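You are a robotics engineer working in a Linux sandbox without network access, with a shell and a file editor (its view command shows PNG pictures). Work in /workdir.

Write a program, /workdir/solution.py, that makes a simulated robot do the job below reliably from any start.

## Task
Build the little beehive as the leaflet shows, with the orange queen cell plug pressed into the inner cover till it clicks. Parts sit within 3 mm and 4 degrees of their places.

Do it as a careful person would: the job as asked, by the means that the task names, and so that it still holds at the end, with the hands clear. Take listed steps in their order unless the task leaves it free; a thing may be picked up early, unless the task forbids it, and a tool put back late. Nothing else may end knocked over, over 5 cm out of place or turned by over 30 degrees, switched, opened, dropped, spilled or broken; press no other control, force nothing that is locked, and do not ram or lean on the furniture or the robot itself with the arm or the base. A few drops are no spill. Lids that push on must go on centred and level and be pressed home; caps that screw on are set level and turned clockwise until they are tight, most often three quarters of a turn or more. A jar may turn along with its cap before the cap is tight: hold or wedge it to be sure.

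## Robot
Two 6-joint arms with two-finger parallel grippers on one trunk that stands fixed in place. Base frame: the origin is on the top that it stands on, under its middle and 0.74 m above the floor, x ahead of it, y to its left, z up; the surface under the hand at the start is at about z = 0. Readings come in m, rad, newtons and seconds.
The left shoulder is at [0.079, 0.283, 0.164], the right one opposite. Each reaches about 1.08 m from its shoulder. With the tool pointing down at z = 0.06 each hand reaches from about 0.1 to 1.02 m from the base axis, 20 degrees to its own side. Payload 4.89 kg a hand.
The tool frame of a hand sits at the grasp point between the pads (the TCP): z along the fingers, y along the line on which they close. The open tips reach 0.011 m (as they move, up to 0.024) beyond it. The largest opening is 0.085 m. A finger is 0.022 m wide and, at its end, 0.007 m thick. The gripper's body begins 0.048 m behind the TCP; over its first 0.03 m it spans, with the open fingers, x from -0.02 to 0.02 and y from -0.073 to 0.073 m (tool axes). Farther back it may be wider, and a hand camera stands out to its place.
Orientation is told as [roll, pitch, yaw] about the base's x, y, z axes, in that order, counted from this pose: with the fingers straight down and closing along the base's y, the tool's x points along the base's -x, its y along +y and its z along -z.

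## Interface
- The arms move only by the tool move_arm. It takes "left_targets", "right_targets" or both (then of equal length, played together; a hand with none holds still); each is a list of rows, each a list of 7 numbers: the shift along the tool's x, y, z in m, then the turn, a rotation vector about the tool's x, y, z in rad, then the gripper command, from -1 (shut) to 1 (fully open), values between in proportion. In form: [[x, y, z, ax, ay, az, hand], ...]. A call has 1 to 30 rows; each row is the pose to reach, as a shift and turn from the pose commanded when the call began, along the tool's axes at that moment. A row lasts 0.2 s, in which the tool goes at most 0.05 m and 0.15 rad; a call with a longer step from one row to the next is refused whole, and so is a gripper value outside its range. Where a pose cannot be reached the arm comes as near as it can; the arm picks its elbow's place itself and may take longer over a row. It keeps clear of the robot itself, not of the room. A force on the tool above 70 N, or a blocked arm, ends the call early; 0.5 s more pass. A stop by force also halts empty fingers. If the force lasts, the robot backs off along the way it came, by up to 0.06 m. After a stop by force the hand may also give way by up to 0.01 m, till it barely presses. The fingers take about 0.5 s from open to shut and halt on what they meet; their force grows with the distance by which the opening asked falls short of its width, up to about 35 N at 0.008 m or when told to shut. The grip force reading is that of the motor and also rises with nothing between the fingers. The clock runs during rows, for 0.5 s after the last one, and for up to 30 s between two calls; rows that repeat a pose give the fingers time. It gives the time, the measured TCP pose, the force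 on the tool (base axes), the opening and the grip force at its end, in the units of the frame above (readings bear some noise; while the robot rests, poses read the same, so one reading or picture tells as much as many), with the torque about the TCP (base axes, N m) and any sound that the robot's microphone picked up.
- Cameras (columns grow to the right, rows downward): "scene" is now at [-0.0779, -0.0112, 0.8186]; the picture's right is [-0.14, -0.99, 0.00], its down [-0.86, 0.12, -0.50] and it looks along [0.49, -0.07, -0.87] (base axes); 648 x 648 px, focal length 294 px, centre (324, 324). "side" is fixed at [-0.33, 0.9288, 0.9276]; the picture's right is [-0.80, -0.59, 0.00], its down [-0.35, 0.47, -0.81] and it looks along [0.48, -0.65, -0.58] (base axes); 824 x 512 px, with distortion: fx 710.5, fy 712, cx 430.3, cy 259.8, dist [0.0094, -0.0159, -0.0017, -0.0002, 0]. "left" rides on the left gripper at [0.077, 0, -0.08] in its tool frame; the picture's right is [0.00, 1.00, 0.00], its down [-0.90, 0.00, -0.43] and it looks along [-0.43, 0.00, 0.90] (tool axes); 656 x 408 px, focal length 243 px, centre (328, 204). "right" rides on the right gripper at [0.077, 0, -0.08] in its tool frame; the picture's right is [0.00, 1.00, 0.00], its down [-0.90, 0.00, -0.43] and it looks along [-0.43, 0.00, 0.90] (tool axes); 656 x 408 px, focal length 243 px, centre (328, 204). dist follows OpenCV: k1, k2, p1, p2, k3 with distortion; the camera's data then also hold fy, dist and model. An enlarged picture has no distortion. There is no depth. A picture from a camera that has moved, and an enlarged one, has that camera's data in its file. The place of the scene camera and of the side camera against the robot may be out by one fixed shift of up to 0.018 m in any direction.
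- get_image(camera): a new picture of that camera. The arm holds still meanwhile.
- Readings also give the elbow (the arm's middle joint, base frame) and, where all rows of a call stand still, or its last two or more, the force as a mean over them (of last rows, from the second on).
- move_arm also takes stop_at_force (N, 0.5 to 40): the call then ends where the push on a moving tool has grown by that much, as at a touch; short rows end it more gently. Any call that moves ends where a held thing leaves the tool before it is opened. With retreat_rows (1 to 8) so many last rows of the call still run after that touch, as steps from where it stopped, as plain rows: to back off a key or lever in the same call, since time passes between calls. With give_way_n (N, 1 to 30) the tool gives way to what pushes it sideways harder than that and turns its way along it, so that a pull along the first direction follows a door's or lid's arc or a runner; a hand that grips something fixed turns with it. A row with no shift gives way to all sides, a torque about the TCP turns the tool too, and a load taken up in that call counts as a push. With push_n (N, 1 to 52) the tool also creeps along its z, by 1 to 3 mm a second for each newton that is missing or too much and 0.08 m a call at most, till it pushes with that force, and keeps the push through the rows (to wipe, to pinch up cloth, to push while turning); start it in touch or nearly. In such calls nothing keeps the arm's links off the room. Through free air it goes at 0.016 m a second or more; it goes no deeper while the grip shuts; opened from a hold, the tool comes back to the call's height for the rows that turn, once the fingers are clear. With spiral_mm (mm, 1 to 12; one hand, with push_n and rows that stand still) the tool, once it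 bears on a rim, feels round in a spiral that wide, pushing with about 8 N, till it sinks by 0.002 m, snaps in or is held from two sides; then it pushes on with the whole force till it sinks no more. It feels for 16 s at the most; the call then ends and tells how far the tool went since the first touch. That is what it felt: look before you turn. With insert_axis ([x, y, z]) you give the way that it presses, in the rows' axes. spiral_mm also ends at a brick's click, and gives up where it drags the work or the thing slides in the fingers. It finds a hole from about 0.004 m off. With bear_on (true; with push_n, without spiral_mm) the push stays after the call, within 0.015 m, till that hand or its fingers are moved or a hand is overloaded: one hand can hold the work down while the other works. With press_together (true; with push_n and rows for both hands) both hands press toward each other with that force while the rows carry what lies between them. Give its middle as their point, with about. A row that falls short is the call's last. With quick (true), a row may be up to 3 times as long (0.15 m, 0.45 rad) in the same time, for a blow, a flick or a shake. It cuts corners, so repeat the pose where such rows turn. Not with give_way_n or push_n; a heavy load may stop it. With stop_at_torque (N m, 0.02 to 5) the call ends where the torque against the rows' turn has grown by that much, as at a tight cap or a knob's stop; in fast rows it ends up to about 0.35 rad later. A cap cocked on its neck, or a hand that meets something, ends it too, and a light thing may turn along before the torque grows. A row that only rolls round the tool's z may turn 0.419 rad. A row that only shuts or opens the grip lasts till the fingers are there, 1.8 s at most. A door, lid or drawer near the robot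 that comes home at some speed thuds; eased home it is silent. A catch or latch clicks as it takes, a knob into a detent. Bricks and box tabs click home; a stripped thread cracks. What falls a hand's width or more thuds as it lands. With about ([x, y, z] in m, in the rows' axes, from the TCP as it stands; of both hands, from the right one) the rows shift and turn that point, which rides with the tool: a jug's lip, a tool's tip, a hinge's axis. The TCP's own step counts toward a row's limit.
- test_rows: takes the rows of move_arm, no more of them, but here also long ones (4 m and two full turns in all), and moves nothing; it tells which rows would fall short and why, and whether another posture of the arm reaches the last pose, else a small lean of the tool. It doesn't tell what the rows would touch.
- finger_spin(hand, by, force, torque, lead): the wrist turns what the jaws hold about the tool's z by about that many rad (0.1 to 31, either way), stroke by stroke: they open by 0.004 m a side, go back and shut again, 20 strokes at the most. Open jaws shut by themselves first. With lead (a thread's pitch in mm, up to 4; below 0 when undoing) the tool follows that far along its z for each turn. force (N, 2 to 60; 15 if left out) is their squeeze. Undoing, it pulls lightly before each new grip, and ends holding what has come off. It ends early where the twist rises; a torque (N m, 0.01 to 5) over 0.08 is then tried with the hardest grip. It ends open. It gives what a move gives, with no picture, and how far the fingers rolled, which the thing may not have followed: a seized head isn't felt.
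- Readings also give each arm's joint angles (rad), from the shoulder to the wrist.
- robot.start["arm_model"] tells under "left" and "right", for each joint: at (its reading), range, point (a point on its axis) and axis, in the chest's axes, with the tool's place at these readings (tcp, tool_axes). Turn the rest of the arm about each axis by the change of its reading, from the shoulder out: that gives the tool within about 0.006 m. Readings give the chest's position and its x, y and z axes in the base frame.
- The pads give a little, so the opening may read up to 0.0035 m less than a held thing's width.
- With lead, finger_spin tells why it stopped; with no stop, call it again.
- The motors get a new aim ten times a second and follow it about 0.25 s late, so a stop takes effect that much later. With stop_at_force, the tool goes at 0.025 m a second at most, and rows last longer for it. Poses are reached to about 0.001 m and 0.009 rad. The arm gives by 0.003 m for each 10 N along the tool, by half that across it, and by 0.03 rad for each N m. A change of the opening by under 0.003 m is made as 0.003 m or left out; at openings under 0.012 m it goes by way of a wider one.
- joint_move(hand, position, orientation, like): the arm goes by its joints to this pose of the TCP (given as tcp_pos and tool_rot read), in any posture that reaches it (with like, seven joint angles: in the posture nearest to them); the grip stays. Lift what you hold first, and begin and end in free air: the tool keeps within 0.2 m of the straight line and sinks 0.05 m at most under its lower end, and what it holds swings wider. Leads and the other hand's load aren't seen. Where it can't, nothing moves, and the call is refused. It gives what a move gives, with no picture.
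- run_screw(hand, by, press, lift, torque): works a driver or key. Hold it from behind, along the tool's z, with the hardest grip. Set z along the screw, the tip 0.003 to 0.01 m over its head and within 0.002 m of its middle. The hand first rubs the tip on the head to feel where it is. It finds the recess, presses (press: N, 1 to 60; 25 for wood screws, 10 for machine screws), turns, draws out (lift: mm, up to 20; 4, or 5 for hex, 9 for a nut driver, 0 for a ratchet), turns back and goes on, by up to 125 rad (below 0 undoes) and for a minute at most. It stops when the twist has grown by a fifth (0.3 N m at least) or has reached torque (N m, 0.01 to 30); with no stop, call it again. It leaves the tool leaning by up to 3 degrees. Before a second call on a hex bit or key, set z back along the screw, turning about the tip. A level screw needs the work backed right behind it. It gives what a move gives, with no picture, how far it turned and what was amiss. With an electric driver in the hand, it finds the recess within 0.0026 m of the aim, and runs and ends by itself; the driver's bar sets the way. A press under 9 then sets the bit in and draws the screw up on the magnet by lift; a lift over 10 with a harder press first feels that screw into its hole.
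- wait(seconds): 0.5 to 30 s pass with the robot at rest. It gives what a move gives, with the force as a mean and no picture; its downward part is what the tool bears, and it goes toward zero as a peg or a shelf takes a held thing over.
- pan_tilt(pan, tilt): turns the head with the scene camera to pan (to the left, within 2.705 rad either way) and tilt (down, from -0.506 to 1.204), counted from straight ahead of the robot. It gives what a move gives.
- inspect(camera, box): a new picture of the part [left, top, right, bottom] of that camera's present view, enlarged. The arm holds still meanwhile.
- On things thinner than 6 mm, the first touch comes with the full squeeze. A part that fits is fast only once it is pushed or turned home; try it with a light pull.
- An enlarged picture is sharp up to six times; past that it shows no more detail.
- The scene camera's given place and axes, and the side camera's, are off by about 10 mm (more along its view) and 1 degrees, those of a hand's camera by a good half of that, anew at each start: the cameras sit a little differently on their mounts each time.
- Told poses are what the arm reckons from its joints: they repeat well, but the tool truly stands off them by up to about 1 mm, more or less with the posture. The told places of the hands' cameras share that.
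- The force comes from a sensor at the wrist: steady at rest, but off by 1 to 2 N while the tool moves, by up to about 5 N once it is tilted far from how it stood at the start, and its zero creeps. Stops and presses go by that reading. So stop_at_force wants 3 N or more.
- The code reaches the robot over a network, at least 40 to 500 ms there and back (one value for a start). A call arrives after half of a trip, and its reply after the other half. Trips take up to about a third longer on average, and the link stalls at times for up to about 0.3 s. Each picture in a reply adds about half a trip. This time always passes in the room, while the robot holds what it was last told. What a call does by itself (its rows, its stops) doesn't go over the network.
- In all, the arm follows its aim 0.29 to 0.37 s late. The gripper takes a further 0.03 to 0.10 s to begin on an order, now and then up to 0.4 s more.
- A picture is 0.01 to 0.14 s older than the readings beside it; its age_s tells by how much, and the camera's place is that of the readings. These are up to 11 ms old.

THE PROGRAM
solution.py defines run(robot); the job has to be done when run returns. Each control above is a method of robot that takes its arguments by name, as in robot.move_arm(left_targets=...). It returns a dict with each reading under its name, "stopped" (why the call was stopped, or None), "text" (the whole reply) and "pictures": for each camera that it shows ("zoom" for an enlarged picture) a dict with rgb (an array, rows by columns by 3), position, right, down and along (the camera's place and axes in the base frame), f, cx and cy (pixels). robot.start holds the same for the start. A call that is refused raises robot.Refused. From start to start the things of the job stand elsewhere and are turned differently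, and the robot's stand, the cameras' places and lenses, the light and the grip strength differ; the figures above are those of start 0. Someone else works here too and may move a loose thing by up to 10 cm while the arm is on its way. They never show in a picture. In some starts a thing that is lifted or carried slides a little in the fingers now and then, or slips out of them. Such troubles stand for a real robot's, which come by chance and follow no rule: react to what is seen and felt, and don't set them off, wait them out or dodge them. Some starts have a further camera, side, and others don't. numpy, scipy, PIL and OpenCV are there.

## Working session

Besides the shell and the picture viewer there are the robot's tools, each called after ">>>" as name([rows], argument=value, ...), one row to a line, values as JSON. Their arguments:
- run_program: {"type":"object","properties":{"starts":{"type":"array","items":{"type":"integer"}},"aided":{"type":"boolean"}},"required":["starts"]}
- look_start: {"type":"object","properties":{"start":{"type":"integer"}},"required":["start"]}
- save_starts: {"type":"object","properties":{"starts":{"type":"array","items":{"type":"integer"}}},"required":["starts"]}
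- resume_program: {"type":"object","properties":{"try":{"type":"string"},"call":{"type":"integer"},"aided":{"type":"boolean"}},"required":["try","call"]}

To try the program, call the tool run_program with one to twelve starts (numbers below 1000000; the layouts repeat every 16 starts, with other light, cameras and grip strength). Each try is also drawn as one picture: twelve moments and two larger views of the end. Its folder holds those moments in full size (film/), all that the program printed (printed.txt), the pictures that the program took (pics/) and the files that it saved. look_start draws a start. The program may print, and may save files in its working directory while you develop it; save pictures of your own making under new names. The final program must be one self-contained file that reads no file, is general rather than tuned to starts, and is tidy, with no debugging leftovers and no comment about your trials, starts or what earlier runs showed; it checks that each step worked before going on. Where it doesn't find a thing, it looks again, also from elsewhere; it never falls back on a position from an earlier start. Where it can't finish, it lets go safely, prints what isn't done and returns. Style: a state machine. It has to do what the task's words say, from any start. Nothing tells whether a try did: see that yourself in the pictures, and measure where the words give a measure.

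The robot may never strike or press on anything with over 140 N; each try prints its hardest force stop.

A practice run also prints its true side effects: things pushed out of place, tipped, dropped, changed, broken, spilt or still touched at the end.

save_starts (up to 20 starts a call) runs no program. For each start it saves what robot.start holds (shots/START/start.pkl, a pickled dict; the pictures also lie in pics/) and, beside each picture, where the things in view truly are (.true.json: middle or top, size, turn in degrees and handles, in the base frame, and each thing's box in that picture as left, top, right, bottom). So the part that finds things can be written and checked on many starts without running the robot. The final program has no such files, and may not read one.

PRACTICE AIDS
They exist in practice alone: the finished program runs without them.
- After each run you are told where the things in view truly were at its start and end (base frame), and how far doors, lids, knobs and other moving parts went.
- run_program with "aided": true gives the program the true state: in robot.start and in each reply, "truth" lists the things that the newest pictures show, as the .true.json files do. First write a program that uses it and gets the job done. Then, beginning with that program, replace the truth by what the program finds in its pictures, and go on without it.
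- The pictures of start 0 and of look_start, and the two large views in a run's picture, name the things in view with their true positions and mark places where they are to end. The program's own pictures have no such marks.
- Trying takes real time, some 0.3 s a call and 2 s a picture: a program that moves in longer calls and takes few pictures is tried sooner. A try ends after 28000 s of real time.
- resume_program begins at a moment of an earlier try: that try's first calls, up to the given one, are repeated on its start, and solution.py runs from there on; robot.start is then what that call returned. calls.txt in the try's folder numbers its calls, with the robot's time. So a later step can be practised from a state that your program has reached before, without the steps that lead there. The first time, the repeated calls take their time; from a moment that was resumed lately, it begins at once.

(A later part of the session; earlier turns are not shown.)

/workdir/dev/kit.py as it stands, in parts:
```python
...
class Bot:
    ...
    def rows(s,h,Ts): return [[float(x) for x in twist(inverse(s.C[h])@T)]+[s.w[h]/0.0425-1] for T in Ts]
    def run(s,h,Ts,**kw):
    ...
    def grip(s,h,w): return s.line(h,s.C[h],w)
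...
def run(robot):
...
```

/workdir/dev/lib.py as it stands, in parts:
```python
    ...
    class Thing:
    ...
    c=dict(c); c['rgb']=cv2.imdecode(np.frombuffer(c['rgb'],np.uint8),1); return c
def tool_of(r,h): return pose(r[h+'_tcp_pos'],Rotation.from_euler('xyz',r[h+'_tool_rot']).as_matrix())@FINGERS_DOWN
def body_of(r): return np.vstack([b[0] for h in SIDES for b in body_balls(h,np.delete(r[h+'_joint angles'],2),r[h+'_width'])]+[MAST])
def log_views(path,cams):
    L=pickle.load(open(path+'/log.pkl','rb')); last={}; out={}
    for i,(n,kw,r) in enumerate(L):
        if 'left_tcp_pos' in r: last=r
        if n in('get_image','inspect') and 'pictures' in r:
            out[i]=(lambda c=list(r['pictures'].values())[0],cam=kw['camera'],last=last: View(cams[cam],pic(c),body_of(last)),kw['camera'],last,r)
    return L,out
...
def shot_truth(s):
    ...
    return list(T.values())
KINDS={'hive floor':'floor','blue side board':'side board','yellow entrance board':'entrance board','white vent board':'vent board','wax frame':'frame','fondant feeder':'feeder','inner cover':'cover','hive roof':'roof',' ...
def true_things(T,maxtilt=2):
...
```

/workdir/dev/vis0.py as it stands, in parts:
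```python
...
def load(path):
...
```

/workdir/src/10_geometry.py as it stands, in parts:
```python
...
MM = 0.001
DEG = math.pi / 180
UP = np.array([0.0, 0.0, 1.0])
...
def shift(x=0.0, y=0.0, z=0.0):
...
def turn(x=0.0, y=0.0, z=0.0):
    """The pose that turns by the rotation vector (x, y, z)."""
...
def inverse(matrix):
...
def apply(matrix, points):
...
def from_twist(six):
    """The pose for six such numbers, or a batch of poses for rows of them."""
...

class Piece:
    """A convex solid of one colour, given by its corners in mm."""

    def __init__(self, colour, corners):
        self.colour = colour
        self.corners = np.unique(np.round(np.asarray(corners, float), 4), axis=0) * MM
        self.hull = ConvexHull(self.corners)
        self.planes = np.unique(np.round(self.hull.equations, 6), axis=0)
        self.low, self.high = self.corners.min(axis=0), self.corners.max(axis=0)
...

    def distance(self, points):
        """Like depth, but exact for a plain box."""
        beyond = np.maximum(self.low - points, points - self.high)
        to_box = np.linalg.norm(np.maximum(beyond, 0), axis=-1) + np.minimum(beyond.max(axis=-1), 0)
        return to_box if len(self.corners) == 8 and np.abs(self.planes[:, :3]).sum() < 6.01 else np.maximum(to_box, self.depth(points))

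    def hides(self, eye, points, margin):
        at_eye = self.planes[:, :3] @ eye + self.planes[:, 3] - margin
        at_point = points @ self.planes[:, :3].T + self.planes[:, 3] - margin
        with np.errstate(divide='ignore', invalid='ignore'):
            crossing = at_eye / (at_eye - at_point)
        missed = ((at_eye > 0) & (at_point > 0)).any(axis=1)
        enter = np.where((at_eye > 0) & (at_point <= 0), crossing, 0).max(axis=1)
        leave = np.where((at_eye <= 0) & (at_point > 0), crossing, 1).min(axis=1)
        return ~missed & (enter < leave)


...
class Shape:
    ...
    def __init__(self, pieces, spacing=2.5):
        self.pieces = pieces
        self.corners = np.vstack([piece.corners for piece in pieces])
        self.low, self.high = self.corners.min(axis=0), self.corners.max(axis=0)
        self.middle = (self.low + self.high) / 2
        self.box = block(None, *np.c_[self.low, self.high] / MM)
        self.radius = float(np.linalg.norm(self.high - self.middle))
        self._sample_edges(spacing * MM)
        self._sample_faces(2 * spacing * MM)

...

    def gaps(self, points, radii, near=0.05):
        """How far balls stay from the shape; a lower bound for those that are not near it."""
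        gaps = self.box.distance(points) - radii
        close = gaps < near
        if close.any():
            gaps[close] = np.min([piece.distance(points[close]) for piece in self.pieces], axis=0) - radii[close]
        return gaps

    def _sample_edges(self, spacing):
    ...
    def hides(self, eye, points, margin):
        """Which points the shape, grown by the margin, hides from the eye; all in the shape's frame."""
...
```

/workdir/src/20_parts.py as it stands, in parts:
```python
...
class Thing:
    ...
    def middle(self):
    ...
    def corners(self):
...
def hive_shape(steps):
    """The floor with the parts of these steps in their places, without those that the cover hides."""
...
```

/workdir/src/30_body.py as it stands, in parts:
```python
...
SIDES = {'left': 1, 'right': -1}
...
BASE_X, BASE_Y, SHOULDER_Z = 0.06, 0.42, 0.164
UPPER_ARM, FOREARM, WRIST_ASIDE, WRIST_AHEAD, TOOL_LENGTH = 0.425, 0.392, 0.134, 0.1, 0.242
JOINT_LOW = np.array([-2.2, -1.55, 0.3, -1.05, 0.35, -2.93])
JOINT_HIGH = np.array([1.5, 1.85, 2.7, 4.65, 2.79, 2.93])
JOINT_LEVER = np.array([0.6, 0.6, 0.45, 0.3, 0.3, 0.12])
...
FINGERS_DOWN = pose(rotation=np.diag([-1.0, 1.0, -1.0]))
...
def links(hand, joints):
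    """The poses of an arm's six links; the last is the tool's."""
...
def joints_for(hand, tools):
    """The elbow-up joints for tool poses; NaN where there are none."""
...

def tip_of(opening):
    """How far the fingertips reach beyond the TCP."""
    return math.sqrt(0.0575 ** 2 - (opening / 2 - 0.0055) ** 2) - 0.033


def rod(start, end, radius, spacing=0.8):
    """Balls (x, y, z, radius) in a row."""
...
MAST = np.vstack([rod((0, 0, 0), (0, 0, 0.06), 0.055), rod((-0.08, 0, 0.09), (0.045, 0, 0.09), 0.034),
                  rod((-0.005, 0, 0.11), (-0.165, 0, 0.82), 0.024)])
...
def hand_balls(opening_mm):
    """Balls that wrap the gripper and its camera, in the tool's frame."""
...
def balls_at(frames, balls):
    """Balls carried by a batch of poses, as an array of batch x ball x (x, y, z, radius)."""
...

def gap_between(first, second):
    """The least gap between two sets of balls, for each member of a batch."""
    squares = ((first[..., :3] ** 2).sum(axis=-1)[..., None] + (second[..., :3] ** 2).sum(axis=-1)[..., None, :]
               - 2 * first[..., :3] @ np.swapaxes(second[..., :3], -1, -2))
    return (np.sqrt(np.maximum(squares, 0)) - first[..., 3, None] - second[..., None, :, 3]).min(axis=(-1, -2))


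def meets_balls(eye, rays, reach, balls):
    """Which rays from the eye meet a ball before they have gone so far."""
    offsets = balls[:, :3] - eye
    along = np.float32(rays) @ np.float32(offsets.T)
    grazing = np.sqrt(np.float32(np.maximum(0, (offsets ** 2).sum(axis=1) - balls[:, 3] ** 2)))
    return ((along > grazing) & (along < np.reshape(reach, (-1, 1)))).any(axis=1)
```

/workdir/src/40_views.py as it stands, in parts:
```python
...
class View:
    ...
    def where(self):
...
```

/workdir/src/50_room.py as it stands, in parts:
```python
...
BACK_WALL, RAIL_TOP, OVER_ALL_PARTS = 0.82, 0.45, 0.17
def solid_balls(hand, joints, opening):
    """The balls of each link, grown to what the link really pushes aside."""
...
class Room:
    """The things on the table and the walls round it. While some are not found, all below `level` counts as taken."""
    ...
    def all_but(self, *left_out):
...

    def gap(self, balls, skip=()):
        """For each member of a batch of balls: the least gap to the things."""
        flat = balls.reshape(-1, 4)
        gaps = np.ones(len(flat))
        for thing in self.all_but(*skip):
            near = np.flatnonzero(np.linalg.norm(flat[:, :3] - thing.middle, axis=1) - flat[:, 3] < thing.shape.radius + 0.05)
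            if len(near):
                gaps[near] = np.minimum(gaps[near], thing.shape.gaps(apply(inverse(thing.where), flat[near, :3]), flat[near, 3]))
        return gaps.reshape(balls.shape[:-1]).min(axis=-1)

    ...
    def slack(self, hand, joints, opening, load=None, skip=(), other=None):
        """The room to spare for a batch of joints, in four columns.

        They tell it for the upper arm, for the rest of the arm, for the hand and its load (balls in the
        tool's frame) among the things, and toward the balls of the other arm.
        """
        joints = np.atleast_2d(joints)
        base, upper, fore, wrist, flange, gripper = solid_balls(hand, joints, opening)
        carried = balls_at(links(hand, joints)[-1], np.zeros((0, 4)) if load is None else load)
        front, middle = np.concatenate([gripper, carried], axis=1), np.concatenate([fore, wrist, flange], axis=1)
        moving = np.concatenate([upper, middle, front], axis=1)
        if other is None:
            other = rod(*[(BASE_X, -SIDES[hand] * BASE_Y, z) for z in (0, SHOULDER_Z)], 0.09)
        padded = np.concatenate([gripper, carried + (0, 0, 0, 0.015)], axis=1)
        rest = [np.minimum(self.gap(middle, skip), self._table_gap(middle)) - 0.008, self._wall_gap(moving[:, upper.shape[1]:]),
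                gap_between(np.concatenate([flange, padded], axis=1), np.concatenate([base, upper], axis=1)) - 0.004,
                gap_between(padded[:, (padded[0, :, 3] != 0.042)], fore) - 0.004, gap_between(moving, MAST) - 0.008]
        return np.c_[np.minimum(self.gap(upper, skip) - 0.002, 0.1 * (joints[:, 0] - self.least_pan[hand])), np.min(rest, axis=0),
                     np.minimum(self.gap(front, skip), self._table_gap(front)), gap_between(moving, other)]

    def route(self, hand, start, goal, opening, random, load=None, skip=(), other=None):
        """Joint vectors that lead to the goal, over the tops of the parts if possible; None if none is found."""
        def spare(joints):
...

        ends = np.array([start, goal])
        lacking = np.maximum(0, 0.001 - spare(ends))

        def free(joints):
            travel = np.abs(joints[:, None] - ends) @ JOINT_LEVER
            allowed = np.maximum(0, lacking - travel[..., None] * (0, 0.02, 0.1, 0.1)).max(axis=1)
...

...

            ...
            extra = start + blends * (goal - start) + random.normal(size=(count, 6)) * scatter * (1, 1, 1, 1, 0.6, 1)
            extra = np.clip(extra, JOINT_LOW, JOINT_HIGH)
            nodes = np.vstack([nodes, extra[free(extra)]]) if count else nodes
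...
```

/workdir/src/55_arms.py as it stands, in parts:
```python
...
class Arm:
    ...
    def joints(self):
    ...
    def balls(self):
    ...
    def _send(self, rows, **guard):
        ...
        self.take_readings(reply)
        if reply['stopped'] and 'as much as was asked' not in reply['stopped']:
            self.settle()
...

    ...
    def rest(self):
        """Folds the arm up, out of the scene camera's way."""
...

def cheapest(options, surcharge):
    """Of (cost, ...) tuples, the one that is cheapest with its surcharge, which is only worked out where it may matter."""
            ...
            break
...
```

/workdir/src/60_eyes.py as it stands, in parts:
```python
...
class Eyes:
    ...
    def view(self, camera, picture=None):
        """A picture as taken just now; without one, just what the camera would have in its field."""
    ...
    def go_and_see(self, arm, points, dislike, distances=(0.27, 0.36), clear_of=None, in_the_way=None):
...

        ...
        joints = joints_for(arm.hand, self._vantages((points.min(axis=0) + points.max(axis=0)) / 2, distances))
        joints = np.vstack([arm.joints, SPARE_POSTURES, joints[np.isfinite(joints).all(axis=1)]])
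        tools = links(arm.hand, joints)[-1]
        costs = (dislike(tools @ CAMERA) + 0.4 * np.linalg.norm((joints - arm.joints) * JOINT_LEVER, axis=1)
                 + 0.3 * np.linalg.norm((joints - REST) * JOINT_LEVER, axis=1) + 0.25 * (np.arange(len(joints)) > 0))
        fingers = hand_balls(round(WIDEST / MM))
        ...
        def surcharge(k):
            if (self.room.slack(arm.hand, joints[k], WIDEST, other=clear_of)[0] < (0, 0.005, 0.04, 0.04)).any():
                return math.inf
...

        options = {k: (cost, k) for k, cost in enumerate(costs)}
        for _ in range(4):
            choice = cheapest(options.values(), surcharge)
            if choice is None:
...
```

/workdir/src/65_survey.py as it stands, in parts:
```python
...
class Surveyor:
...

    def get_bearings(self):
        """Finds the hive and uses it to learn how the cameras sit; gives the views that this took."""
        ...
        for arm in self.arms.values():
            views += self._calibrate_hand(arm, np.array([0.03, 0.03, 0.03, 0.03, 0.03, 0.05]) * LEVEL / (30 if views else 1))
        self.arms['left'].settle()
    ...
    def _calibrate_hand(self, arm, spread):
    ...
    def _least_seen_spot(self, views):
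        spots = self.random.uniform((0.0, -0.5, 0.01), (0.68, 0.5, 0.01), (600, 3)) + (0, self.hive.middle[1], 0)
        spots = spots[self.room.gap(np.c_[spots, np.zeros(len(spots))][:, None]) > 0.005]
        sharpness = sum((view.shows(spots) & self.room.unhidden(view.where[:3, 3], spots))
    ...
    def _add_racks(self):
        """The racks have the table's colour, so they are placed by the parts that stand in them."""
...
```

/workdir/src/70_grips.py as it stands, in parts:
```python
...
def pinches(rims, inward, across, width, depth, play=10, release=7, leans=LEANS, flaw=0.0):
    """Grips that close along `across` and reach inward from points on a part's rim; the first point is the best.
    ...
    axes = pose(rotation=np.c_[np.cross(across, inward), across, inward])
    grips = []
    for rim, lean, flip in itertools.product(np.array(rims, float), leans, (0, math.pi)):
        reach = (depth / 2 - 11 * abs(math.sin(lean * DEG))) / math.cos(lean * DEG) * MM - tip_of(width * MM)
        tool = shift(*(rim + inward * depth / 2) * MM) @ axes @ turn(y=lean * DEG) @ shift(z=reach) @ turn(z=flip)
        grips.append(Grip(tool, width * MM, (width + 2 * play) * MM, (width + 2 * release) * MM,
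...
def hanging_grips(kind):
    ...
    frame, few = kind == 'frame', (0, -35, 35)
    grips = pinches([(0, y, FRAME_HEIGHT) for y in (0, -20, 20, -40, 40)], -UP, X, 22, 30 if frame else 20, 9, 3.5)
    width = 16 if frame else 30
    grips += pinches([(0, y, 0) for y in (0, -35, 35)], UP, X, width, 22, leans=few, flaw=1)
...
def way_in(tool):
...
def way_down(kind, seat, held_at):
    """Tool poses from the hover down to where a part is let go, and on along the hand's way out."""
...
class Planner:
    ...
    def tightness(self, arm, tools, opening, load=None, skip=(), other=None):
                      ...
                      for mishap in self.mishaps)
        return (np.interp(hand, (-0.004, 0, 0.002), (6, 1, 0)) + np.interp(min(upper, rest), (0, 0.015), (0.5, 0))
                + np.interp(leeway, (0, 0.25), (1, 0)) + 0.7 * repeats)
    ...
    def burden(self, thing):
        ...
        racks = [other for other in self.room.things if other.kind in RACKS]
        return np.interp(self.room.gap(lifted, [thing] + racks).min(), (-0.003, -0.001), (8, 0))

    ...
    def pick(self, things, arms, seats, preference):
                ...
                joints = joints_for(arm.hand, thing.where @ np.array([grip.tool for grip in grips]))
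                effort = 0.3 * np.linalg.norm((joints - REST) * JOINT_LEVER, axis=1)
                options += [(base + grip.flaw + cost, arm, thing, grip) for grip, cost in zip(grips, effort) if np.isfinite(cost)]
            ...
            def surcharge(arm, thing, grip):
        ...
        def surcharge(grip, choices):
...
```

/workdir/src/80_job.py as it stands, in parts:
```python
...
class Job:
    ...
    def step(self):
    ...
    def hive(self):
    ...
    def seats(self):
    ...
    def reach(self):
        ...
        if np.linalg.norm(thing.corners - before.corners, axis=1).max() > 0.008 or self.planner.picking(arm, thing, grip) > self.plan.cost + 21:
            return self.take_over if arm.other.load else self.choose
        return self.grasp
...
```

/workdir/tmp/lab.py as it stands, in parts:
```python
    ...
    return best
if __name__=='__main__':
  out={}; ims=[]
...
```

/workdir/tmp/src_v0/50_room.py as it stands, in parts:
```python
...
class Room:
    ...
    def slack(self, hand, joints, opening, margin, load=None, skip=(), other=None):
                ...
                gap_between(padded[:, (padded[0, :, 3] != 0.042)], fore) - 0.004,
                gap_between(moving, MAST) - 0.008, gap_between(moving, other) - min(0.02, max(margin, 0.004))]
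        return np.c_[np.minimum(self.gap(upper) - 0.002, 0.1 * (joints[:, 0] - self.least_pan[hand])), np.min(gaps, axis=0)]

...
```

```bash
cd /workdir; cat > dev/fake.py <<'E'
exec(open('/workdir/dev/lib.py').read())
class Fake:
    class Refused(Exception): pass
    def __init__(s,d):
        s.start=d; s.r={k:v for k,v in d.items() if k!='pictures'}; s.T={h:links(h,np.delete(d[h+'_joint angles'],2))[-1][0] for h in SIDES}; s.t=0; s.calls=0; s.job=None; s.worst={}; s.state=''
        for h in SIDES: s.put(h)
    def put(s,h):
        T=s.T[h]; q=joints_for(h,T)[0]; assert np.isfinite(q).all(),('no ik',h,s.state)
        s.r[h+'_tcp_pos']=list(T[:3,3]); s.r[h+'_tool_rot']=list(Rotation.from_matrix((T@FINGERS_DOWN)[:3,:3]).as_euler('xyz')); s.r[h+'_joint angles']=list(np.insert(q,2,0))
    def wait(s,seconds): s.t+=seconds; s.calls+=1; return dict(s.r,stopped=None)
    def move_arm(s,left_targets=None,right_targets=None,stop_at_force=None):
        h='left' if left_targets else 'right'; rows=np.array(left_targets or right_targets); assert 1<=len(rows)<=30
        d=np.diff(np.vstack([np.zeros(6),rows[:,:6]]),axis=0)
        assert np.linalg.norm(d[:,:3],axis=1).max()<.05 and np.linalg.norm(d[:,3:],axis=1).max()<.15,('step',np.linalg.norm(d[:,3:],axis=1).max())
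        Ts=s.T[h]@from_twist(rows[:,:6]); arm=s.job.arms[h]; stopped=None; w=(rows[-1,6]+1)*.0425
        if s.state=='lower':
            z=(Ts@arm.hold)[:,2,3]-s.job.seat[2,3]
            if z.min()<0: Ts=np.array([*Ts[z>0],s.job.seat@inverse(arm.hold)]); stopped='as much as was asked'
        if s.state=='press' and stop_at_force:
            Ts=Ts[:6]; stopped='as much as was asked'; s.job.plan.thing.where=s.job.seats[0]
        q=joints_for(h,Ts); assert np.isfinite(q).all(),('no ik on way',s.state)
        ww=max(w,arm.grip.width if arm.load else 0)
        if w==0 and s.state=='grasp': ww=s.job.plan.grip.width
        sl=s.job.room.slack(h,q,ww,None,[arm.load,s.job.plan.thing if s.job.plan and s.state in('grasp','release','press') else None],arm.other.balls).min(0)
        s.worst[s.state]=np.minimum(s.worst.get(s.state,1),sl)
        s.T[h]=Ts[-1]; s.put(h); s.r[h+'_width']=ww; s.t+=.5+.2*len(Ts); s.calls+=1
        return dict(s.r,stopped=stopped,heard='snap' if s.state=='press' and stopped else None)
def layout(n,rng):
    T=shot_truth(n); things=true_things(T,20)
    things=[t for t in things if t.kind!='leaflet']+[t for t in true_things(T,90) if t.kind=='leaflet']
    for t in T:
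        if t['name']=='queen cell plug':
            things.append(Thing('plug',shift(*t['centre'][:2],0.0075)@turn(z=rng.uniform(0,6.28))@turn(x=-76*DEG)@shift(z=-.021))); things[-1].where[2,3]-=things[-1].bottom
    return things
def fake_run(n,edit=None,verbose=False,seed=0,first=0):
    d=pickle.load(open(f'/workdir/shots/{n}/start.pkl','rb')); F=Fake(d); job=F.job=Job(F); rng=np.random.default_rng(seed); things=layout(n,rng)
    S=job.surveyor; S.hive=[t for t in things if t.kind=='floor'][0]; y=S.hive.middle[1]
    for st in STEPS[:first]: things.remove([t for t in things if t.kind==st.kind][0])
    job.done=first; S.hive.shape=hive_shape(STEPS[:first])
    job.eyes.take=lambda cam,*a,**k: job.eyes.view(cam)
    def bearings():
        job.room.things=[t for t in things if t.kind in('floor','leaflet')]; job.room.level=.15
        job.room.least_pan={h:min(a.joints[0],.1)-.005 for h,a in job.arms.items()}; job.room.side_walls=(min(y-.66,-.5),max(y+.66,.5))
        for a in job.arms.values(): assert a.rest()
        vs=[]
        if not edit:
          for a in job.arms.values(): vs+=S._calibrate_hand(a,None)
        job.room.things=things; S._add_racks()
        if edit: edit(job,rng)
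        return vs
    globals()['calibrate']=lambda *a:5
    S.get_bearings=bearings; S._take_stock=lambda *a:[]; S.locate_hive=lambda v:None; S.measure=lambda *a:None
    log=[]
    for name in('get_bearings','choose','reach','grasp','lift','carry','offer','take_over','align','lower','release','press','check','recover','finish'):
        def wrapd(f=getattr(job,name),name=name):
            F.state=name; t0=time.process_time(); s0=F.t
            try: return f()
            finally:
                x=''
                if name in('choose','take_over') and job.plan and job.plan.grip and job.done<11 and job.plan.thing.kind==job.step.kind and (not log or log[-1][0]!='check'):
                    p=job.plan; x=f'{p.thing.kind[:5]}:{p.arm.hand[0]} c{p.cost:.1f} f{p.grip.flaw:.1f}'
                log.append((name,time.process_time()-t0,F.t-s0,x))
                if verbose: print(log[-1])
        setattr(job,name,wrapd)
    import io,contextlib
    out=io.StringIO()
    with contextlib.redirect_stdout(sys.stdout if verbose else out): job.run()
    cpu=collections.Counter()
    for l in log: cpu[l[0]]+=l[1]
    print(n,'done',job.done,'sim %.0f'%F.t,'calls',F.calls,'cpu',{k:round(v) for k,v in cpu.items() if v>1.5},[l for l in out.getvalue().split('\n') if 'Setback' in l][:2])
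    print('   ',' | '.join(l[3] for l in log if l[3])[:400])
    print('   ',{k:(v*1e3).round().astype(int).tolist() for k,v in F.worst.items() if (v<(-.002,-.002,0,.005)).any()})
    return job,F
if __name__=='__main__':
    for n in sys.argv[1:]:
        if n!='v': fake_run(int(n),verbose='v' in sys.argv)
E
sed -i "s/,'cell block':'cell block'}/}/" dev/lib.py
OMP_NUM_THREADS=1 timeout 550 python dev/fake.py 0 2>&1 | tail -30
```

```text
    with contextlib.redirect_stdout(sys.stdout if verbose else out): job.run()
                                                                     ~~~~~~~^^
  File "/workdir/src/80_job.py", line 29, in run
    state = state()
  File "/workdir/dev/fake.py", line 57, in wrapd
    try: return f()
                ~^^
  File "/workdir/src/80_job.py", line 134, in carry
    self._post_watcher(arm, arm.load, arm.grip, self.seat)
    ~~~~~~~~~~~~~~~~~~^^^^^^^^^^^^^^^^^^^^^^^^^^^^^^^^^^^^
  File "/workdir/src/80_job.py", line 289, in _post_watcher
    self.eyes.go_and_see(arm.other, samples(hovering, self.hive), askance(hovering.middle, down[0][:3, 1]), (0.3, 0.42),
    ~~~~~~~~~~~~~~~~~~~~^^^^^^^^^^^^^^^^^^^^^^^^^^^^^^^^^^^^^^^^^^^^^^^^^^^^^^^^^^^^^^^^^^^^^^^^^^^^^^^^^^^^^^^^^^^^^^^^
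                         np.vstack([clear_of, surface_balls(thing.shape, hovering.where)]), whole_arm(arm.hand, joints[0], grip.width))
                         ^^^^^^^^^^^^^^^^^^^^^^^^^^^^^^^^^^^^^^^^^^^^^^^^^^^^^^^^^^^^^^^^^^^^^^^^^^^^^^^^^^^^^^^^^^^^^^^^^^^^^^^^^^^^^^
  File "/workdir/src/60_eyes.py", line 88, in go_and_see
    if choice[1] == 0 and arm.opening == WIDEST or arm.travel(joints[choice[1]], WIDEST):
                                                   ~~~~~~~~~~^^^^^^^^^^^^^^^^^^^^^^^^^^^
  File "/workdir/src/55_arms.py", line 108, in travel
    self.follow(tools)
    ~~~~~~~~~~~^^^^^^^
  File "/workdir/src/55_arms.py", line 79, in follow
    if self._send(rows, **guard):
       ~~~~~~~~~~^^^^^^^^^^^^^^^
  File "/workdir/src/55_arms.py", line 64, in _send
    reply = self.robot.move_arm(**{self.hand + '_targets': rows}, **guard)
  File "/workdir/dev/fake.py", line 21, in move_arm
    q=joints_for(h,Ts); assert np.isfinite(q).all(),('no ik on way',s.state)
                               ~~~~~~~~~~~~~~~~~~^^
AssertionError: ('no ik on way', 'carry')
```

```bash
cd /workdir; python - <<'E'
def sub(path,old,new):
    s=open(path).read(); assert s.count(old)==1,(path,old,s.count(old)); open(path,'w').write(s.replace(old,new))
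p='/workdir/src/50_room.py'
sub(p,"extra = np.clip(extra, JOINT_LOW, JOINT_HIGH)","extra = np.clip(extra, JOINT_LOW + 0.1, JOINT_HIGH - 0.1)")
sub(p,"gap_between(moving, MAST) - 0.008]","gap_between(moving, MAST) - 0.008,\n                wrist_reach(joints) - 0.06]")
p='/workdir/src/30_body.py'
sub(p,"def tip_of(",'''def wrist_reach(joints):
    """How far the wrist is ahead of the shoulder's upright axis, near which the arm would swing wildly."""
    _, lift, elbow, wrist = joints.T[:4]
    return UPPER_ARM * np.sin(lift) + FOREARM * np.sin(lift + elbow) + WRIST_AHEAD * np.cos(lift + elbow - wrist)


def tip_of(''')
p='/workdir/src/60_eyes.py'
sub(p,"joints[np.isfinite(joints).all(axis=1)]])","joints[((joints > JOINT_LOW + 0.1) & (joints < JOINT_HIGH - 0.1)).all(axis=1)]])")
E
OMP_NUM_THREADS=1 timeout 550 python dev/fake.py 0 2>&1 | tail -12
```

```text
0 done 11 sim 482 calls 253 cpu {'get_bearings': 2, 'choose': 25, 'reach': 31, 'carry': 30, 'recover': 3} ['Setback: the left arm finds no way']
    vent :l c0.3 f0.0 | side :r c0.4 f0.0 | side :r c0.4 f0.0 | entra:r c0.3 f0.0 | frame:l c4.6 f0.0 | frame:l c1.2 f0.0 | frame:l c0.9 f0.0 | feede:l c1.0 f0.0 | cover:l c0.3 f0.0 | plug:r c6.4 f0.5 | roof:r c0.2 f0.0
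    {'reach': [6, 8, 21, -34], 'grasp': [72, 29, -4, -34], 'lift': [72, 29, 4, -29], 'carry': [-10, 0, 41, -14], 'lower': [45, 33, 0, 46], 'release': [45, 33, -2, 52]}
```

```bash
cd /workdir; python - <<'E'
def sub(path,old,new):
    s=open(path).read(); assert s.count(old)==1,(path,old,s.count(old)); open(path,'w').write(s.replace(old,new))
p='/workdir/src/70_grips.py'
sub(p,"effort = 0.3 * np.linalg.norm((joints - REST) * JOINT_LEVER, axis=1)","effort = 0.3 * np.linalg.norm((joints - REST) * JOINT_LEVER, axis=1) + 5 * max(0, SIDES[arm.hand] * (seats[0, 1, 3] - thing.middle[1]))")
p='/workdir/src/50_room.py'
sub(p,"""        lacking = np.maximum(0, 0.001 - spare(ends))
""","""        lacking = np.maximum(0, 0.001 - spare(ends))
        if lacking[1, 3] > max(0.019, lacking[0, 3]):
            return None
""")
E
OMP_NUM_THREADS=1 timeout 550 python -m cProfile -o tmp/prof dev/fake.py 0 2>&1 | tail -4; python -c "
import pstats; pstats.Stats('/workdir/tmp/prof').sort_stats('cumtime').print_stats(32)" | cut -c1-130 | grep -v "^$" | tail -33
```

```text
0 done 11 sim 461 calls 251 cpu {'get_bearings': 2, 'choose': 35, 'reach': 48, 'carry': 18} ['Setback: the right arm finds no way']
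    vent :l c0.3 f0.0 | side :l c1.0 f0.7 | side :r c1.2 f0.0 | side :l c1.2 f1.0 | entra:l c0.7 f0.3 | frame:r c5.2 f0.0 | frame:l c1.9 f0.0 | frame:l c2.2 f0.0 | feede:r c1.5 f0.7 | cover:l c0.3 f0.0 | plug:r c6.4 f0.5 | roof:r c0.2 f0.0
    {'grasp': [66, 29, -4, 0], 'lift': [66, 25, 5, 1], 'lower': [52, 33, 0, 32], 'release': [52, 33, -2, 46]}
   ncalls  tottime  percall  cumtime  percall filename:lineno(function)
    524/1    0.011    0.000  110.469  110.469 {built-in method builtins.exec}
        1    0.000    0.000  110.469  110.469 dev/fake.py:1(<module>)
        1    0.001    0.001  108.704  108.704 dev/fake.py:35(fake_run)
        1    0.000    0.000  108.455  108.455 /workdir/src/80_job.py:24(run)
      119    0.002    0.000  108.455    0.911 dev/fake.py:55(wrapd)
    17575    1.768    0.000   94.505    0.005 /workdir/src/50_room.py:55(slack)
   497/82    0.151    0.000   65.979    0.805 /workdir/src/55_arms.py:116(cheapest)
       40    0.029    0.001   57.023    1.426 /workdir/src/60_eyes.py:58(go_and_see)
       12    0.001    0.000   49.370    4.114 /workdir/src/80_job.py:82(reach)
    52741    7.344    0.000   46.500    0.001 /workdir/src/50_room.py:37(gap)
       23    0.004    0.000   44.978    1.956 /workdir/src/80_job.py:280(_post_watcher)
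       25    0.001    0.000   36.347    1.454 /workdir/src/80_job.py:61(choose)
    11143    0.211    0.000   34.822    0.003 /workdir/src/60_eyes.py:74(surcharge)
       64    0.014    0.000   34.314    0.536 /workdir/src/55_arms.py:94(travel)
       64    0.359    0.006   32.621    0.510 /workdir/src/50_room.py:76(route)
    71004   28.508    0.000   31.963    0.000 /workdir/src/30_body.py:113(gap_between)
       12    0.010    0.001   30.677    2.556 /workdir/src/70_grips.py:173(pick)
     1350    0.006    0.000   30.598    0.023 /workdir/src/70_grips.py:183(surcharge)
     3764    0.170    0.000   30.438    0.008 /workdir/src/70_grips.py:111(tightness)
     2728    0.074    0.000   30.304    0.011 /workdir/src/50_room.py:78(spare)
     2664    0.127    0.000   30.242    0.011 /workdir/src/50_room.py:86(free)
224820/193140    0.215    0.000   28.455    0.000 {built-in method builtins.all}
     1773    0.065    0.000   28.361    0.016 /workdir/src/50_room.py:91(passable)
     4413    0.019    0.000   28.154    0.006 /workdir/src/50_room.py:94(<genexpr>)
    47354    2.544    0.000   22.926    0.000 /workdir/src/10_geometry.py:169(gaps)
       24    0.001    0.000   22.381    0.933 /workdir/src/80_job.py:269(_go)
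      434    0.025    0.000   21.903    0.050 /workdir/src/70_grips.py:135(placing)
      589    0.003    0.000   21.743    0.037 /workdir/src/70_grips.py:165(cost)
     1788    0.016    0.000   21.685    0.012 /workdir/src/70_grips.py:139(<lambda>)
     1272    0.008    0.000   21.570    0.017 /workdir/src/70_grips.py:160(direct)
   329307    5.859    0.000   19.426    0.000 /workdir/src/10_geometry.py:122(distance)
       11    0.000    0.000   18.493    1.681 /workdir/src/80_job.py:128(carry)
```

```bash
cd /workdir; cat > tmp/t7.py <<'E'
exec(open('dev/fake.py').read().replace("__name__=='__main__'","0"))
rng=np.random.default_rng(0); n=int(sys.argv[1]); R=Room(); R.things=layout(n,rng); hive=[t for t in R.things if t.kind=='floor'][0]
for t in R.things:
    if t.kind in GRIPS:
        h='left' if t.middle[1]>hive.middle[1] else 'right'
        for g in sorted(GRIPS[t.kind],key=lambda g:g.flaw)[:2]:
            q=joints_for(h,way_in(t.where@g.tool))
            if np.isfinite(q).all(): print(t.kind,h,t.middle*100,q[-1],(R.slack(h,q,g.opening)*1e3).min(0))
for k,st in enumerate(STEPS):
    hive.shape=hive_shape(STEPS[:k]); R.things=[hive]
    g=sorted(GRIPS[st.kind],key=lambda g:g.flaw)[0]
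    W=way_down(st.kind,hive.where@st.seat,g.tool)
    print(st.name,R.gap(balls_at(W,hand_balls(round(g.release/MM))))*1e3)
E
OMP_NUM_THREADS=1 python tmp/t7.py 0; python dev/logshow.py runs/009_start0 100 135 | grep -v "wait\|inspect" | cut -c1-120 | head -20
```

```text
side board left [20.4 27.7  6.9] [ 0.06 -0.9   2.64  1.74  1.57 -1.75] [ 62.05  -0.29   5.67 527.3 ]
side board left [20.4 27.7  6.9] [ 0.06 -0.9   2.64  1.74  1.57  1.39] [ 62.05  -0.29   5.67 522.97]
side board left [24.7 26.6  6.9] [ 0.1  -0.68  2.6   1.92  1.57 -1.71] [ 67.63  47.65   5.11 527.87]
side board left [24.7 26.6  6.9] [ 0.1  -0.68  2.6   1.92  1.57  1.43] [ 67.63  47.65   5.11 522.23]
entrance board left [28.9 25.6  6.9] [ 0.13 -0.49  2.54  2.04  1.57 -1.69] [ 70.69  74.48   5.11 528.3 ]
entrance board left [28.9 25.6  6.9] [ 0.13 -0.49  2.54  2.04  1.57  1.45] [ 70.69  74.48   5.11 525.22]
vent board left [33.2 24.5  6.9] [ 0.14 -0.34  2.46  2.12  1.57 -1.67] [ 73.21  33.15   5.67 528.72]
vent board left [33.2 24.5  6.9] [ 0.14 -0.34  2.46  2.12  1.57  1.47] [ 73.21  33.15   5.67 528.72]
frame right [ 17.2 -13.8   5.8] [ 0.74 -0.37  2.53  2.15  1.57 -2.04] [ 71.91 119.48   1.28 417.32]
frame right [ 17.2 -13.8   5.8] [ 0.74 -0.37  2.53  2.15  1.57  1.1 ] [ 71.91 101.3    1.28 417.32]
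frame right [ 15.6 -18.1   5.8] [ 0.64 -0.57  2.61  2.04  1.57 -2.13] [ 60.    71.36   1.28 455.69]
frame right [ 15.6 -18.1   5.8] [ 0.64 -0.57  2.61  2.04  1.57  1.01] [ 60.    71.36   1.28 455.69]
frame right [ 13.9 -22.4   5.8] [ 0.5  -0.83  2.68  1.85  1.57 -2.27] [ 42.95  22.31   1.64 494.96]
frame right [ 13.9 -22.4   5.8] [ 0.5  -0.83  2.68  1.85  1.57  0.87] [ 42.95  21.28   1.64 494.96]
feeder right [ 26.4 -37.6   5. ] [-0.48 -0.85  2.67  1.82  1.57  0.18] [ -2.52 -19.48   7.34 477.89]
cover left [50.2 26.6  1.4] [0.04 0.22 2.21 2.44 1.57 0.03] [ 59.96  20.66   3.36 527.17]
roof right [ 52.8 -23.7   3.4] [ 0.1   0.22  2.08  2.31  1.57 -0.  ] [  8.38  44.52   4.   527.87]
white vent board [121.74  55.06  50.86  61.24  50.48  51.24  52.22]
left blue side board [121.74  55.06  43.88  36.68  41.79  43.94  52.22]
right blue side board [121.74  55.06  43.88  36.68  41.79  43.94  52.22]
yellow entrance board [121.74  55.06  50.86  65.48  50.48  51.24  52.22]
first wax frame [105.95  35.82   4.9   -2.48   4.9    7.1   33.06]
second wax frame [105.95  44.18   2.07   0.9    0.9   10.13  41.26]
third wax frame [105.95  44.18   2.07   0.9    0.9   10.13  41.26]
fondant feeder [115.95  45.24   5.69   0.9    3.29  13.44  42.39]
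inner cover [50.61 39.61 24.91 18.61 32.61 53.61 78.61]
queen cell plug [50.66 31.01 12.81  5.01 14.9  29.75 51.57]
roof [63.36 38.27 20.76 14.47 26.63 47.11 81.36]
101 move_arm left t=219.3 n=13 [0.3245, 0.0648, 0.4542] rot[0.18, -0.805, -0.068] F[0.3, 0.0, 1.1] w0.0082 ff34.6  
103 move_arm left t=225.0 n=18 [0.3271, 0.1043, 0.3428] rot[-0.55, 1.009, -1.037] F[2.3, -1.9, 0.3] w0.0082 ff34.8  
104 move_arm left t=227.9 n=8 [0.4085, 0.0803, 0.4114] rot[-1.832, 0.85, -1.592] F[3.2, -3.2, 0.8] w0.0082 ff34.8  
106 move_arm left t=233.2 n=16 [0.3965, 0.108, 0.3407] rot[-0.002, -0.002, -0.091] F[-0.3, -0.3, -0.9] w0.0082 ff34.8  
107 move_arm left t=235.0 n=3 [0.3969, 0.108, 0.2564] rot[-0.002, -0.002, -0.091] F[0.1, -0.1, -0.4] w0.0082 ff35.1  
108 move_arm left t=237.1 n=16 [0.3975, 0.1077, 0.2427] rot[-0.002, -0.002, -0.091] F[0.5, -0.2, 0.5] w0.0082 ff34.9 sto
109 move_arm left t=238.7 n=1 [0.3973, 0.1077, 0.2428] rot[-0.002, 0.0, -0.091] F[0.3, -0.2, 0.5] w0.03 ff0.0  
110 move_arm left t=240.5 n=3 [0.3959, 0.1086, 0.3406] rot[-0.002, -0.002, -0.091] F[0.0, -0.8, 0.1] w0.03 ff0.1  
111 move_arm left t=244.0 n=11 [0.2034, 0.2775, 0.3201] rot[-0.002, 0.003, 1.331] F[0.0, -0.2, 0.3] w0.0269 ff0.1  
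112 move_arm left t=246.0 n=4 [0.203, 0.2771, 0.1685] rot[0.0, 0.003, 1.33] F[0.2, -0.6, 0.9] w0.0269 ff0.1  
113 move_arm left t=249.1 n=2 [0.2031, 0.2769, 0.1212] rot[0.0, 0.003, 1.33] F[0.6, -0.3, 0.6] w0.0269 ff0.1  
114 move_arm left t=250.8 n=1 [0.2032, 0.2768, 0.1212] rot[-0.002, 0.003, 1.33] F[0.8, -0.4, 0.9] w0.0082 ff35.0  
115 move_arm left t=252.9 n=5 [0.2038, 0.2767, 0.3196] rot[-0.001, 0.004, 1.321] F[0.5, -1.2, -0.4] w0.0082 ff34.7  
116 move_arm left t=257.0 n=14 [0.3788, -0.0863, 0.3395] rot[-0.002, 0.003, -0.087] F[0.0, 1.0, -0.2] w0.0082 ff34.9  
117 move_arm left t=259.0 n=3 [0.3783, -0.0861, 0.2558] rot[-0.002, 0.002, -0.085] F[0.2, -0.4, 0.4] w0.0082 ff34.9  
118 move_arm left t=261.3 n=16 [0.3782, -0.0859, 0.2341] rot[-0.002, 0.002, -0.085] F[-0.2, 0.2, -0.1] w0.0082 ff35.0 st
119 move_arm left t=262.9 n=1 [0.3783, -0.0859, 0.2346] rot[-0.002, 0.003, -0.085] F[0.0, 0.1, 0.4] w0.03 ff0.1  
120 move_arm left t=264.8 n=3 [0.3796, -0.0859, 0.3403] rot[0.0, -0.002, -0.092] F[0.0, -0.6, 0.0] w0.03 ff0.0  
121 move_arm left t=268.5 n=12 [0.2904, 0.256, 0.3208] rot[-0.002, -0.002, 1.319] F[0.4, 0.1, 0.1] w0.0269 ff0.1  
122 move_arm left t=270.5 n=4 [0.2911, 0.2564, 0.169] rot[0.0, -0.002, 1.319] F[0.1, 0.1, 0.1] w0.0269 ff0.0  
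```

```bash
cd /workdir; python - <<'E'
def sub(path,old,new):
    s=open(path).read(); assert s.count(old)==1,(path,old,s.count(old)); open(path,'w').write(s.replace(old,new))
p='/workdir/src/30_body.py'
s=open(p).read(); i=s.index('def gap_between('); j=s.index('def meets_balls(')
s=s[:i]+'''def gap_between(first, second, far=0.06):
    """The least gap between two sets of balls, for each member of a batch; wide gaps are told as `far`."""
    def near(balls, others):
        others = others.reshape(-1, 4)
        low, high = (others[:, :3] - others[:, 3:]).min(axis=0, initial=9), (others[:, :3] + others[:, 3:]).max(axis=0, initial=-9)
        beyond = np.maximum(low - balls[..., :3], balls[..., :3] - high).max(axis=-1) - balls[..., 3]
        return balls[..., np.atleast_2d(beyond < far).any(axis=0), :]

    second = near(second, first)
    first = near(first, second)
    squares = ((first[..., :3] ** 2).sum(axis=-1)[..., None] + (second[..., :3] ** 2).sum(axis=-1)[..., None, :]
               - 2 * first[..., :3] @ np.swapaxes(second[..., :3], -1, -2))
    return (np.sqrt(np.maximum(squares, 0)) - first[..., 3, None] - second[..., None, :, 3]).min(axis=(-1, -2), initial=far)


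'''+s[j:]
open(p,'w').write(s)
p='/workdir/src/50_room.py'
s=open(p).read(); i=s.index('    def gap('); j=s.index('    def route(')
s=s[:i]+'''    def gaps(self, balls, skip=(), far=0.045):
        """How far each of some balls stays from the things; wide gaps are told as `far`."""
        flat, things = balls.reshape(-1, 4), self.all_but(*skip)
        gaps = np.full(len(flat), far)
        low = np.flatnonzero(flat[:, 2] - flat[:, 3] < max([thing.corners[:, 2].max() for thing in things], default=0) + far)
        for thing in things:
            near = low[np.linalg.norm(flat[low, :3] - thing.middle, axis=1) - flat[low, 3] < thing.shape.radius + far]
            if len(near):
                gaps[near] = np.minimum(gaps[near], thing.shape.gaps(apply(inverse(thing.where), flat[near, :3]), flat[near, 3], far))
        return gaps.reshape(balls.shape[:-1])

    def _wall_gap(self, balls):
        x, y, z, radius = np.moveaxis(balls, -1, 0)
        sideways = np.minimum(y - self.side_walls[0], self.side_walls[1] - y)
        return (np.minimum(BACK_WALL - x, np.where(x > 0.25, np.maximum(sideways, np.minimum(z - RAIL_TOP, 0.65 - x)), 1)) - radius).min(axis=-1)

    def slack(self, hand, joints, opening, load=None, skip=(), other=None):
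        """The room to spare for a batch of joints, in four columns.

        They tell it for the upper arm, for the rest of the arm, for the hand and its load (balls in the
        tool's frame) among the things, and toward the balls of the other arm.
        """
        joints = np.atleast_2d(joints)
        base, upper, fore, wrist, flange, gripper = solid_balls(hand, joints, opening)
        carried = np.zeros((len(joints), 0, 4)) if load is None else balls_at(links(hand, joints)[-1], load)
        moving = np.concatenate([upper, fore, wrist, flange, gripper, carried], axis=1)
        if other is None:
            other = rod(*[(BASE_X, -SIDES[hand] * BASE_Y, z) for z in (0, SHOULDER_Z)], 0.09)
        elbow, palm = upper.shape[1], moving.shape[1] - gripper.shape[1] - carried.shape[1]
        gaps = self.gaps(moving, skip)
        gaps[:, elbow:] = np.minimum(gaps, moving[..., 2] - moving[..., 3] - self.level)[:, elbow:]
        padded = np.concatenate([gripper, carried + (0, 0, 0, 0.015)], axis=1)
        rest = [gaps[:, elbow:palm].min(axis=1) - 0.008, self._wall_gap(moving[:, elbow:]), wrist_reach(joints) - 0.06,
                gap_between(np.concatenate([flange, padded], axis=1), np.concatenate([base, upper], axis=1)) - 0.002,
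                gap_between(padded[:, padded[0, :, 3] != 0.042], fore) - 0.004, gap_between(moving, MAST) - 0.008]
        return np.c_[np.minimum(gaps[:, :elbow].min(axis=1) - 0.002, 0.1 * (joints[:, 0] - self.least_pan[hand])),
                     np.min(rest, axis=0), gaps[:, palm:].min(axis=1), gap_between(moving, other)]

'''+s[j:]
open(p,'w').write(s)
p='/workdir/src/10_geometry.py'
sub(p,'''    def gaps(self, points, radii, near=0.05):''','''    def gaps(self, points, radii, near):''')
sub(p,'''            gaps[close] = np.min([piece.distance(points[close]) for piece in self.pieces], axis=0) - radii[close]
        return gaps
''','''            points, radii = points[close], radii[close]
            each = box_distance(points, self.lows[:, None], self.highs[:, None]) - radii
            for k in np.flatnonzero(self.slanted & (each.min(axis=1) < near)):
                each[k] = np.maximum(each[k], self.pieces[k].depth(points) - radii)
            gaps[close] = each.min(axis=0)
        return gaps
''')
sub(p,"gaps = self.box.distance(points) - radii","gaps = box_distance(points, self.low, self.high) - radii")
s=open(p).read(); i=s.index('    def distance('); j=s.index('    def hides(',i); s=s[:i]+s[j:]
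s=s.replace('''class Piece:''','''def box_distance(points, low, high):
    """How far points lie outside a box along the axes (negative inside)."""
    beyond = np.maximum(low - points, points - high)
    return np.linalg.norm(np.maximum(beyond, 0), axis=-1) + np.minimum(beyond.max(axis=-1), 0)


class Piece:''').replace('''        self.middle = (self.low + self.high) / 2
''','''        self.lows, self.highs = np.array([(piece.low, piece.high) for piece in pieces]).transpose(1, 0, 2)
        self.slanted = np.array([piece.hull.volume < 0.97 * np.prod(piece.high - piece.low) for piece in pieces])
        self.middle = (self.low + self.high) / 2
''')
open(p,'w').write(s)
sub('/workdir/src/65_survey.py',"self.room.gap(np.c_[spots, np.zeros(len(spots))][:, None])","self.room.gaps(np.c_[spots, np.zeros(len(spots))])")
p='/workdir/src/70_grips.py'
sub(p,"self.room.gap(lifted,","self.room.gaps(lifted,")
sub(p,'''    grips = pinches([(0, y, FRAME_HEIGHT) for y in (0, -20, 20, -40, 40)], -UP, X, 22, 30 if frame else 20, 9, 3.5)
''','''    grips = []
    for depth, flaw in ((30, 0), (24, 0.2)) if frame else ((20, 0),):
        grips += pinches([(0, y, FRAME_HEIGHT) for y in (0, -20, 20, -40, 40)], -UP, X, 22, depth, 6, 3, flaw=flaw)
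''')
sub(p,"(-0.004, 0, 0.002), (6, 1, 0))","(-0.004, 0, 0.001, 0.003), (6, 1, 0.2, 0))")
p='/workdir/src/55_arms.py'
s=open(p).read(); s=s[:s.index('def cheapest(')]+'''def cheapest(options, surcharge, patience=40):
    """Of (cost, ...) tuples, the one that is cheapest with its surcharge, which is only worked out where it may matter."""
    best, misses = (math.inf,), 0
    for cost, *rest in sorted(options, key=lambda option: option[0]):
        if cost >= best[0] or misses > patience * max(1, best[0] - cost):
            break
        cost += surcharge(*rest)
        best, misses = ((cost, *rest), 0) if cost < best[0] else (best, misses + 1)
    return best if len(best) > 1 else None
'''
open(p,'w').write(s)
p='/workdir/src/60_eyes.py'
sub(p,'''        tools = links(arm.hand, joints)[-1]
''','''        tools = links(arm.hand, joints)[-1]
        crowded = gap_between(balls_at(tools, rod((0, 0, -0.01), (0, 0, -0.25), 0.04, 2)), clear_of[clear_of[:, 3] > 0.015]) < 0.04
''')
sub(p,"for k, cost in enumerate(costs)}","for k, cost in enumerate(costs) if not crowded[k]}")
sub(p,"cheapest(options.values(), surcharge)","cheapest(options.values(), surcharge, 15)")
sub(p,"< (0, 0.005, 0.04, 0.04)).any()","< (0, 0.005, 0.035, 0.035)).any()")
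E
OMP_NUM_THREADS=1 timeout 550 python -m cProfile -o tmp/prof dev/fake.py 0 2>&1 | tail -4; python -c "
import pstats; pstats.Stats('/workdir/tmp/prof').sort_stats('cumtime').print_stats(22)" | cut -c1-130 | grep -v "^$" | tail -17
```

```text
0 done 11 sim 443 calls 242 cpu {'choose': 16, 'reach': 12, 'carry': 3} []
    vent :l c0.3 f0.0 | side :l c1.1 f0.7 | side :r c1.2 f0.0 | entra:l c0.7 f0.3 | frame:r c0.9 f0.2 | frame:r c1.4 f0.3 | frame:r c2.0 f0.0 | feede:r c1.2 f0.7 | cover:l c0.3 f0.0 | plug:r c6.4 f0.5 | roof:r c0.2 f0.0
    {'grasp': [28, 23, -4, 9]}
     5628    0.548    0.000   23.304    0.004 /workdir/src/50_room.py:53(slack)
       24    0.001    0.000   16.097    0.671 /workdir/src/80_job.py:61(choose)
   315/73    0.032    0.000   14.907    0.204 /workdir/src/55_arms.py:116(cheapest)
       11    0.001    0.000   11.889    1.081 /workdir/src/80_job.py:82(reach)
       55    0.010    0.000   11.346    0.206 /workdir/src/55_arms.py:94(travel)
       11    0.010    0.001   11.285    1.026 /workdir/src/70_grips.py:175(pick)
      531    0.001    0.000   11.233    0.021 /workdir/src/70_grips.py:185(surcharge)
     2256    0.062    0.000   11.051    0.005 /workdir/src/70_grips.py:113(tightness)
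     5643    1.777    0.000   10.788    0.002 /workdir/src/50_room.py:37(gaps)
       35    0.048    0.001   10.475    0.299 /workdir/src/60_eyes.py:58(go_and_see)
       55    0.169    0.003   10.157    0.185 /workdir/src/50_room.py:75(route)
    23251    3.587    0.000    9.634    0.000 /workdir/src/30_body.py:113(gap_between)
      240    0.001    0.000    9.118    0.038 /workdir/src/70_grips.py:167(cost)
      260    0.017    0.000    9.088    0.035 /workdir/src/70_grips.py:137(placing)
     1481    0.023    0.000    9.072    0.006 /workdir/src/50_room.py:77(spare)
   585659    9.063    0.000    9.063    0.000 {method 'reduce' of 'numpy.ufunc' objects}
     1426    0.053    0.000    9.027    0.006 /workdir/src/50_room.py:85(free)
```

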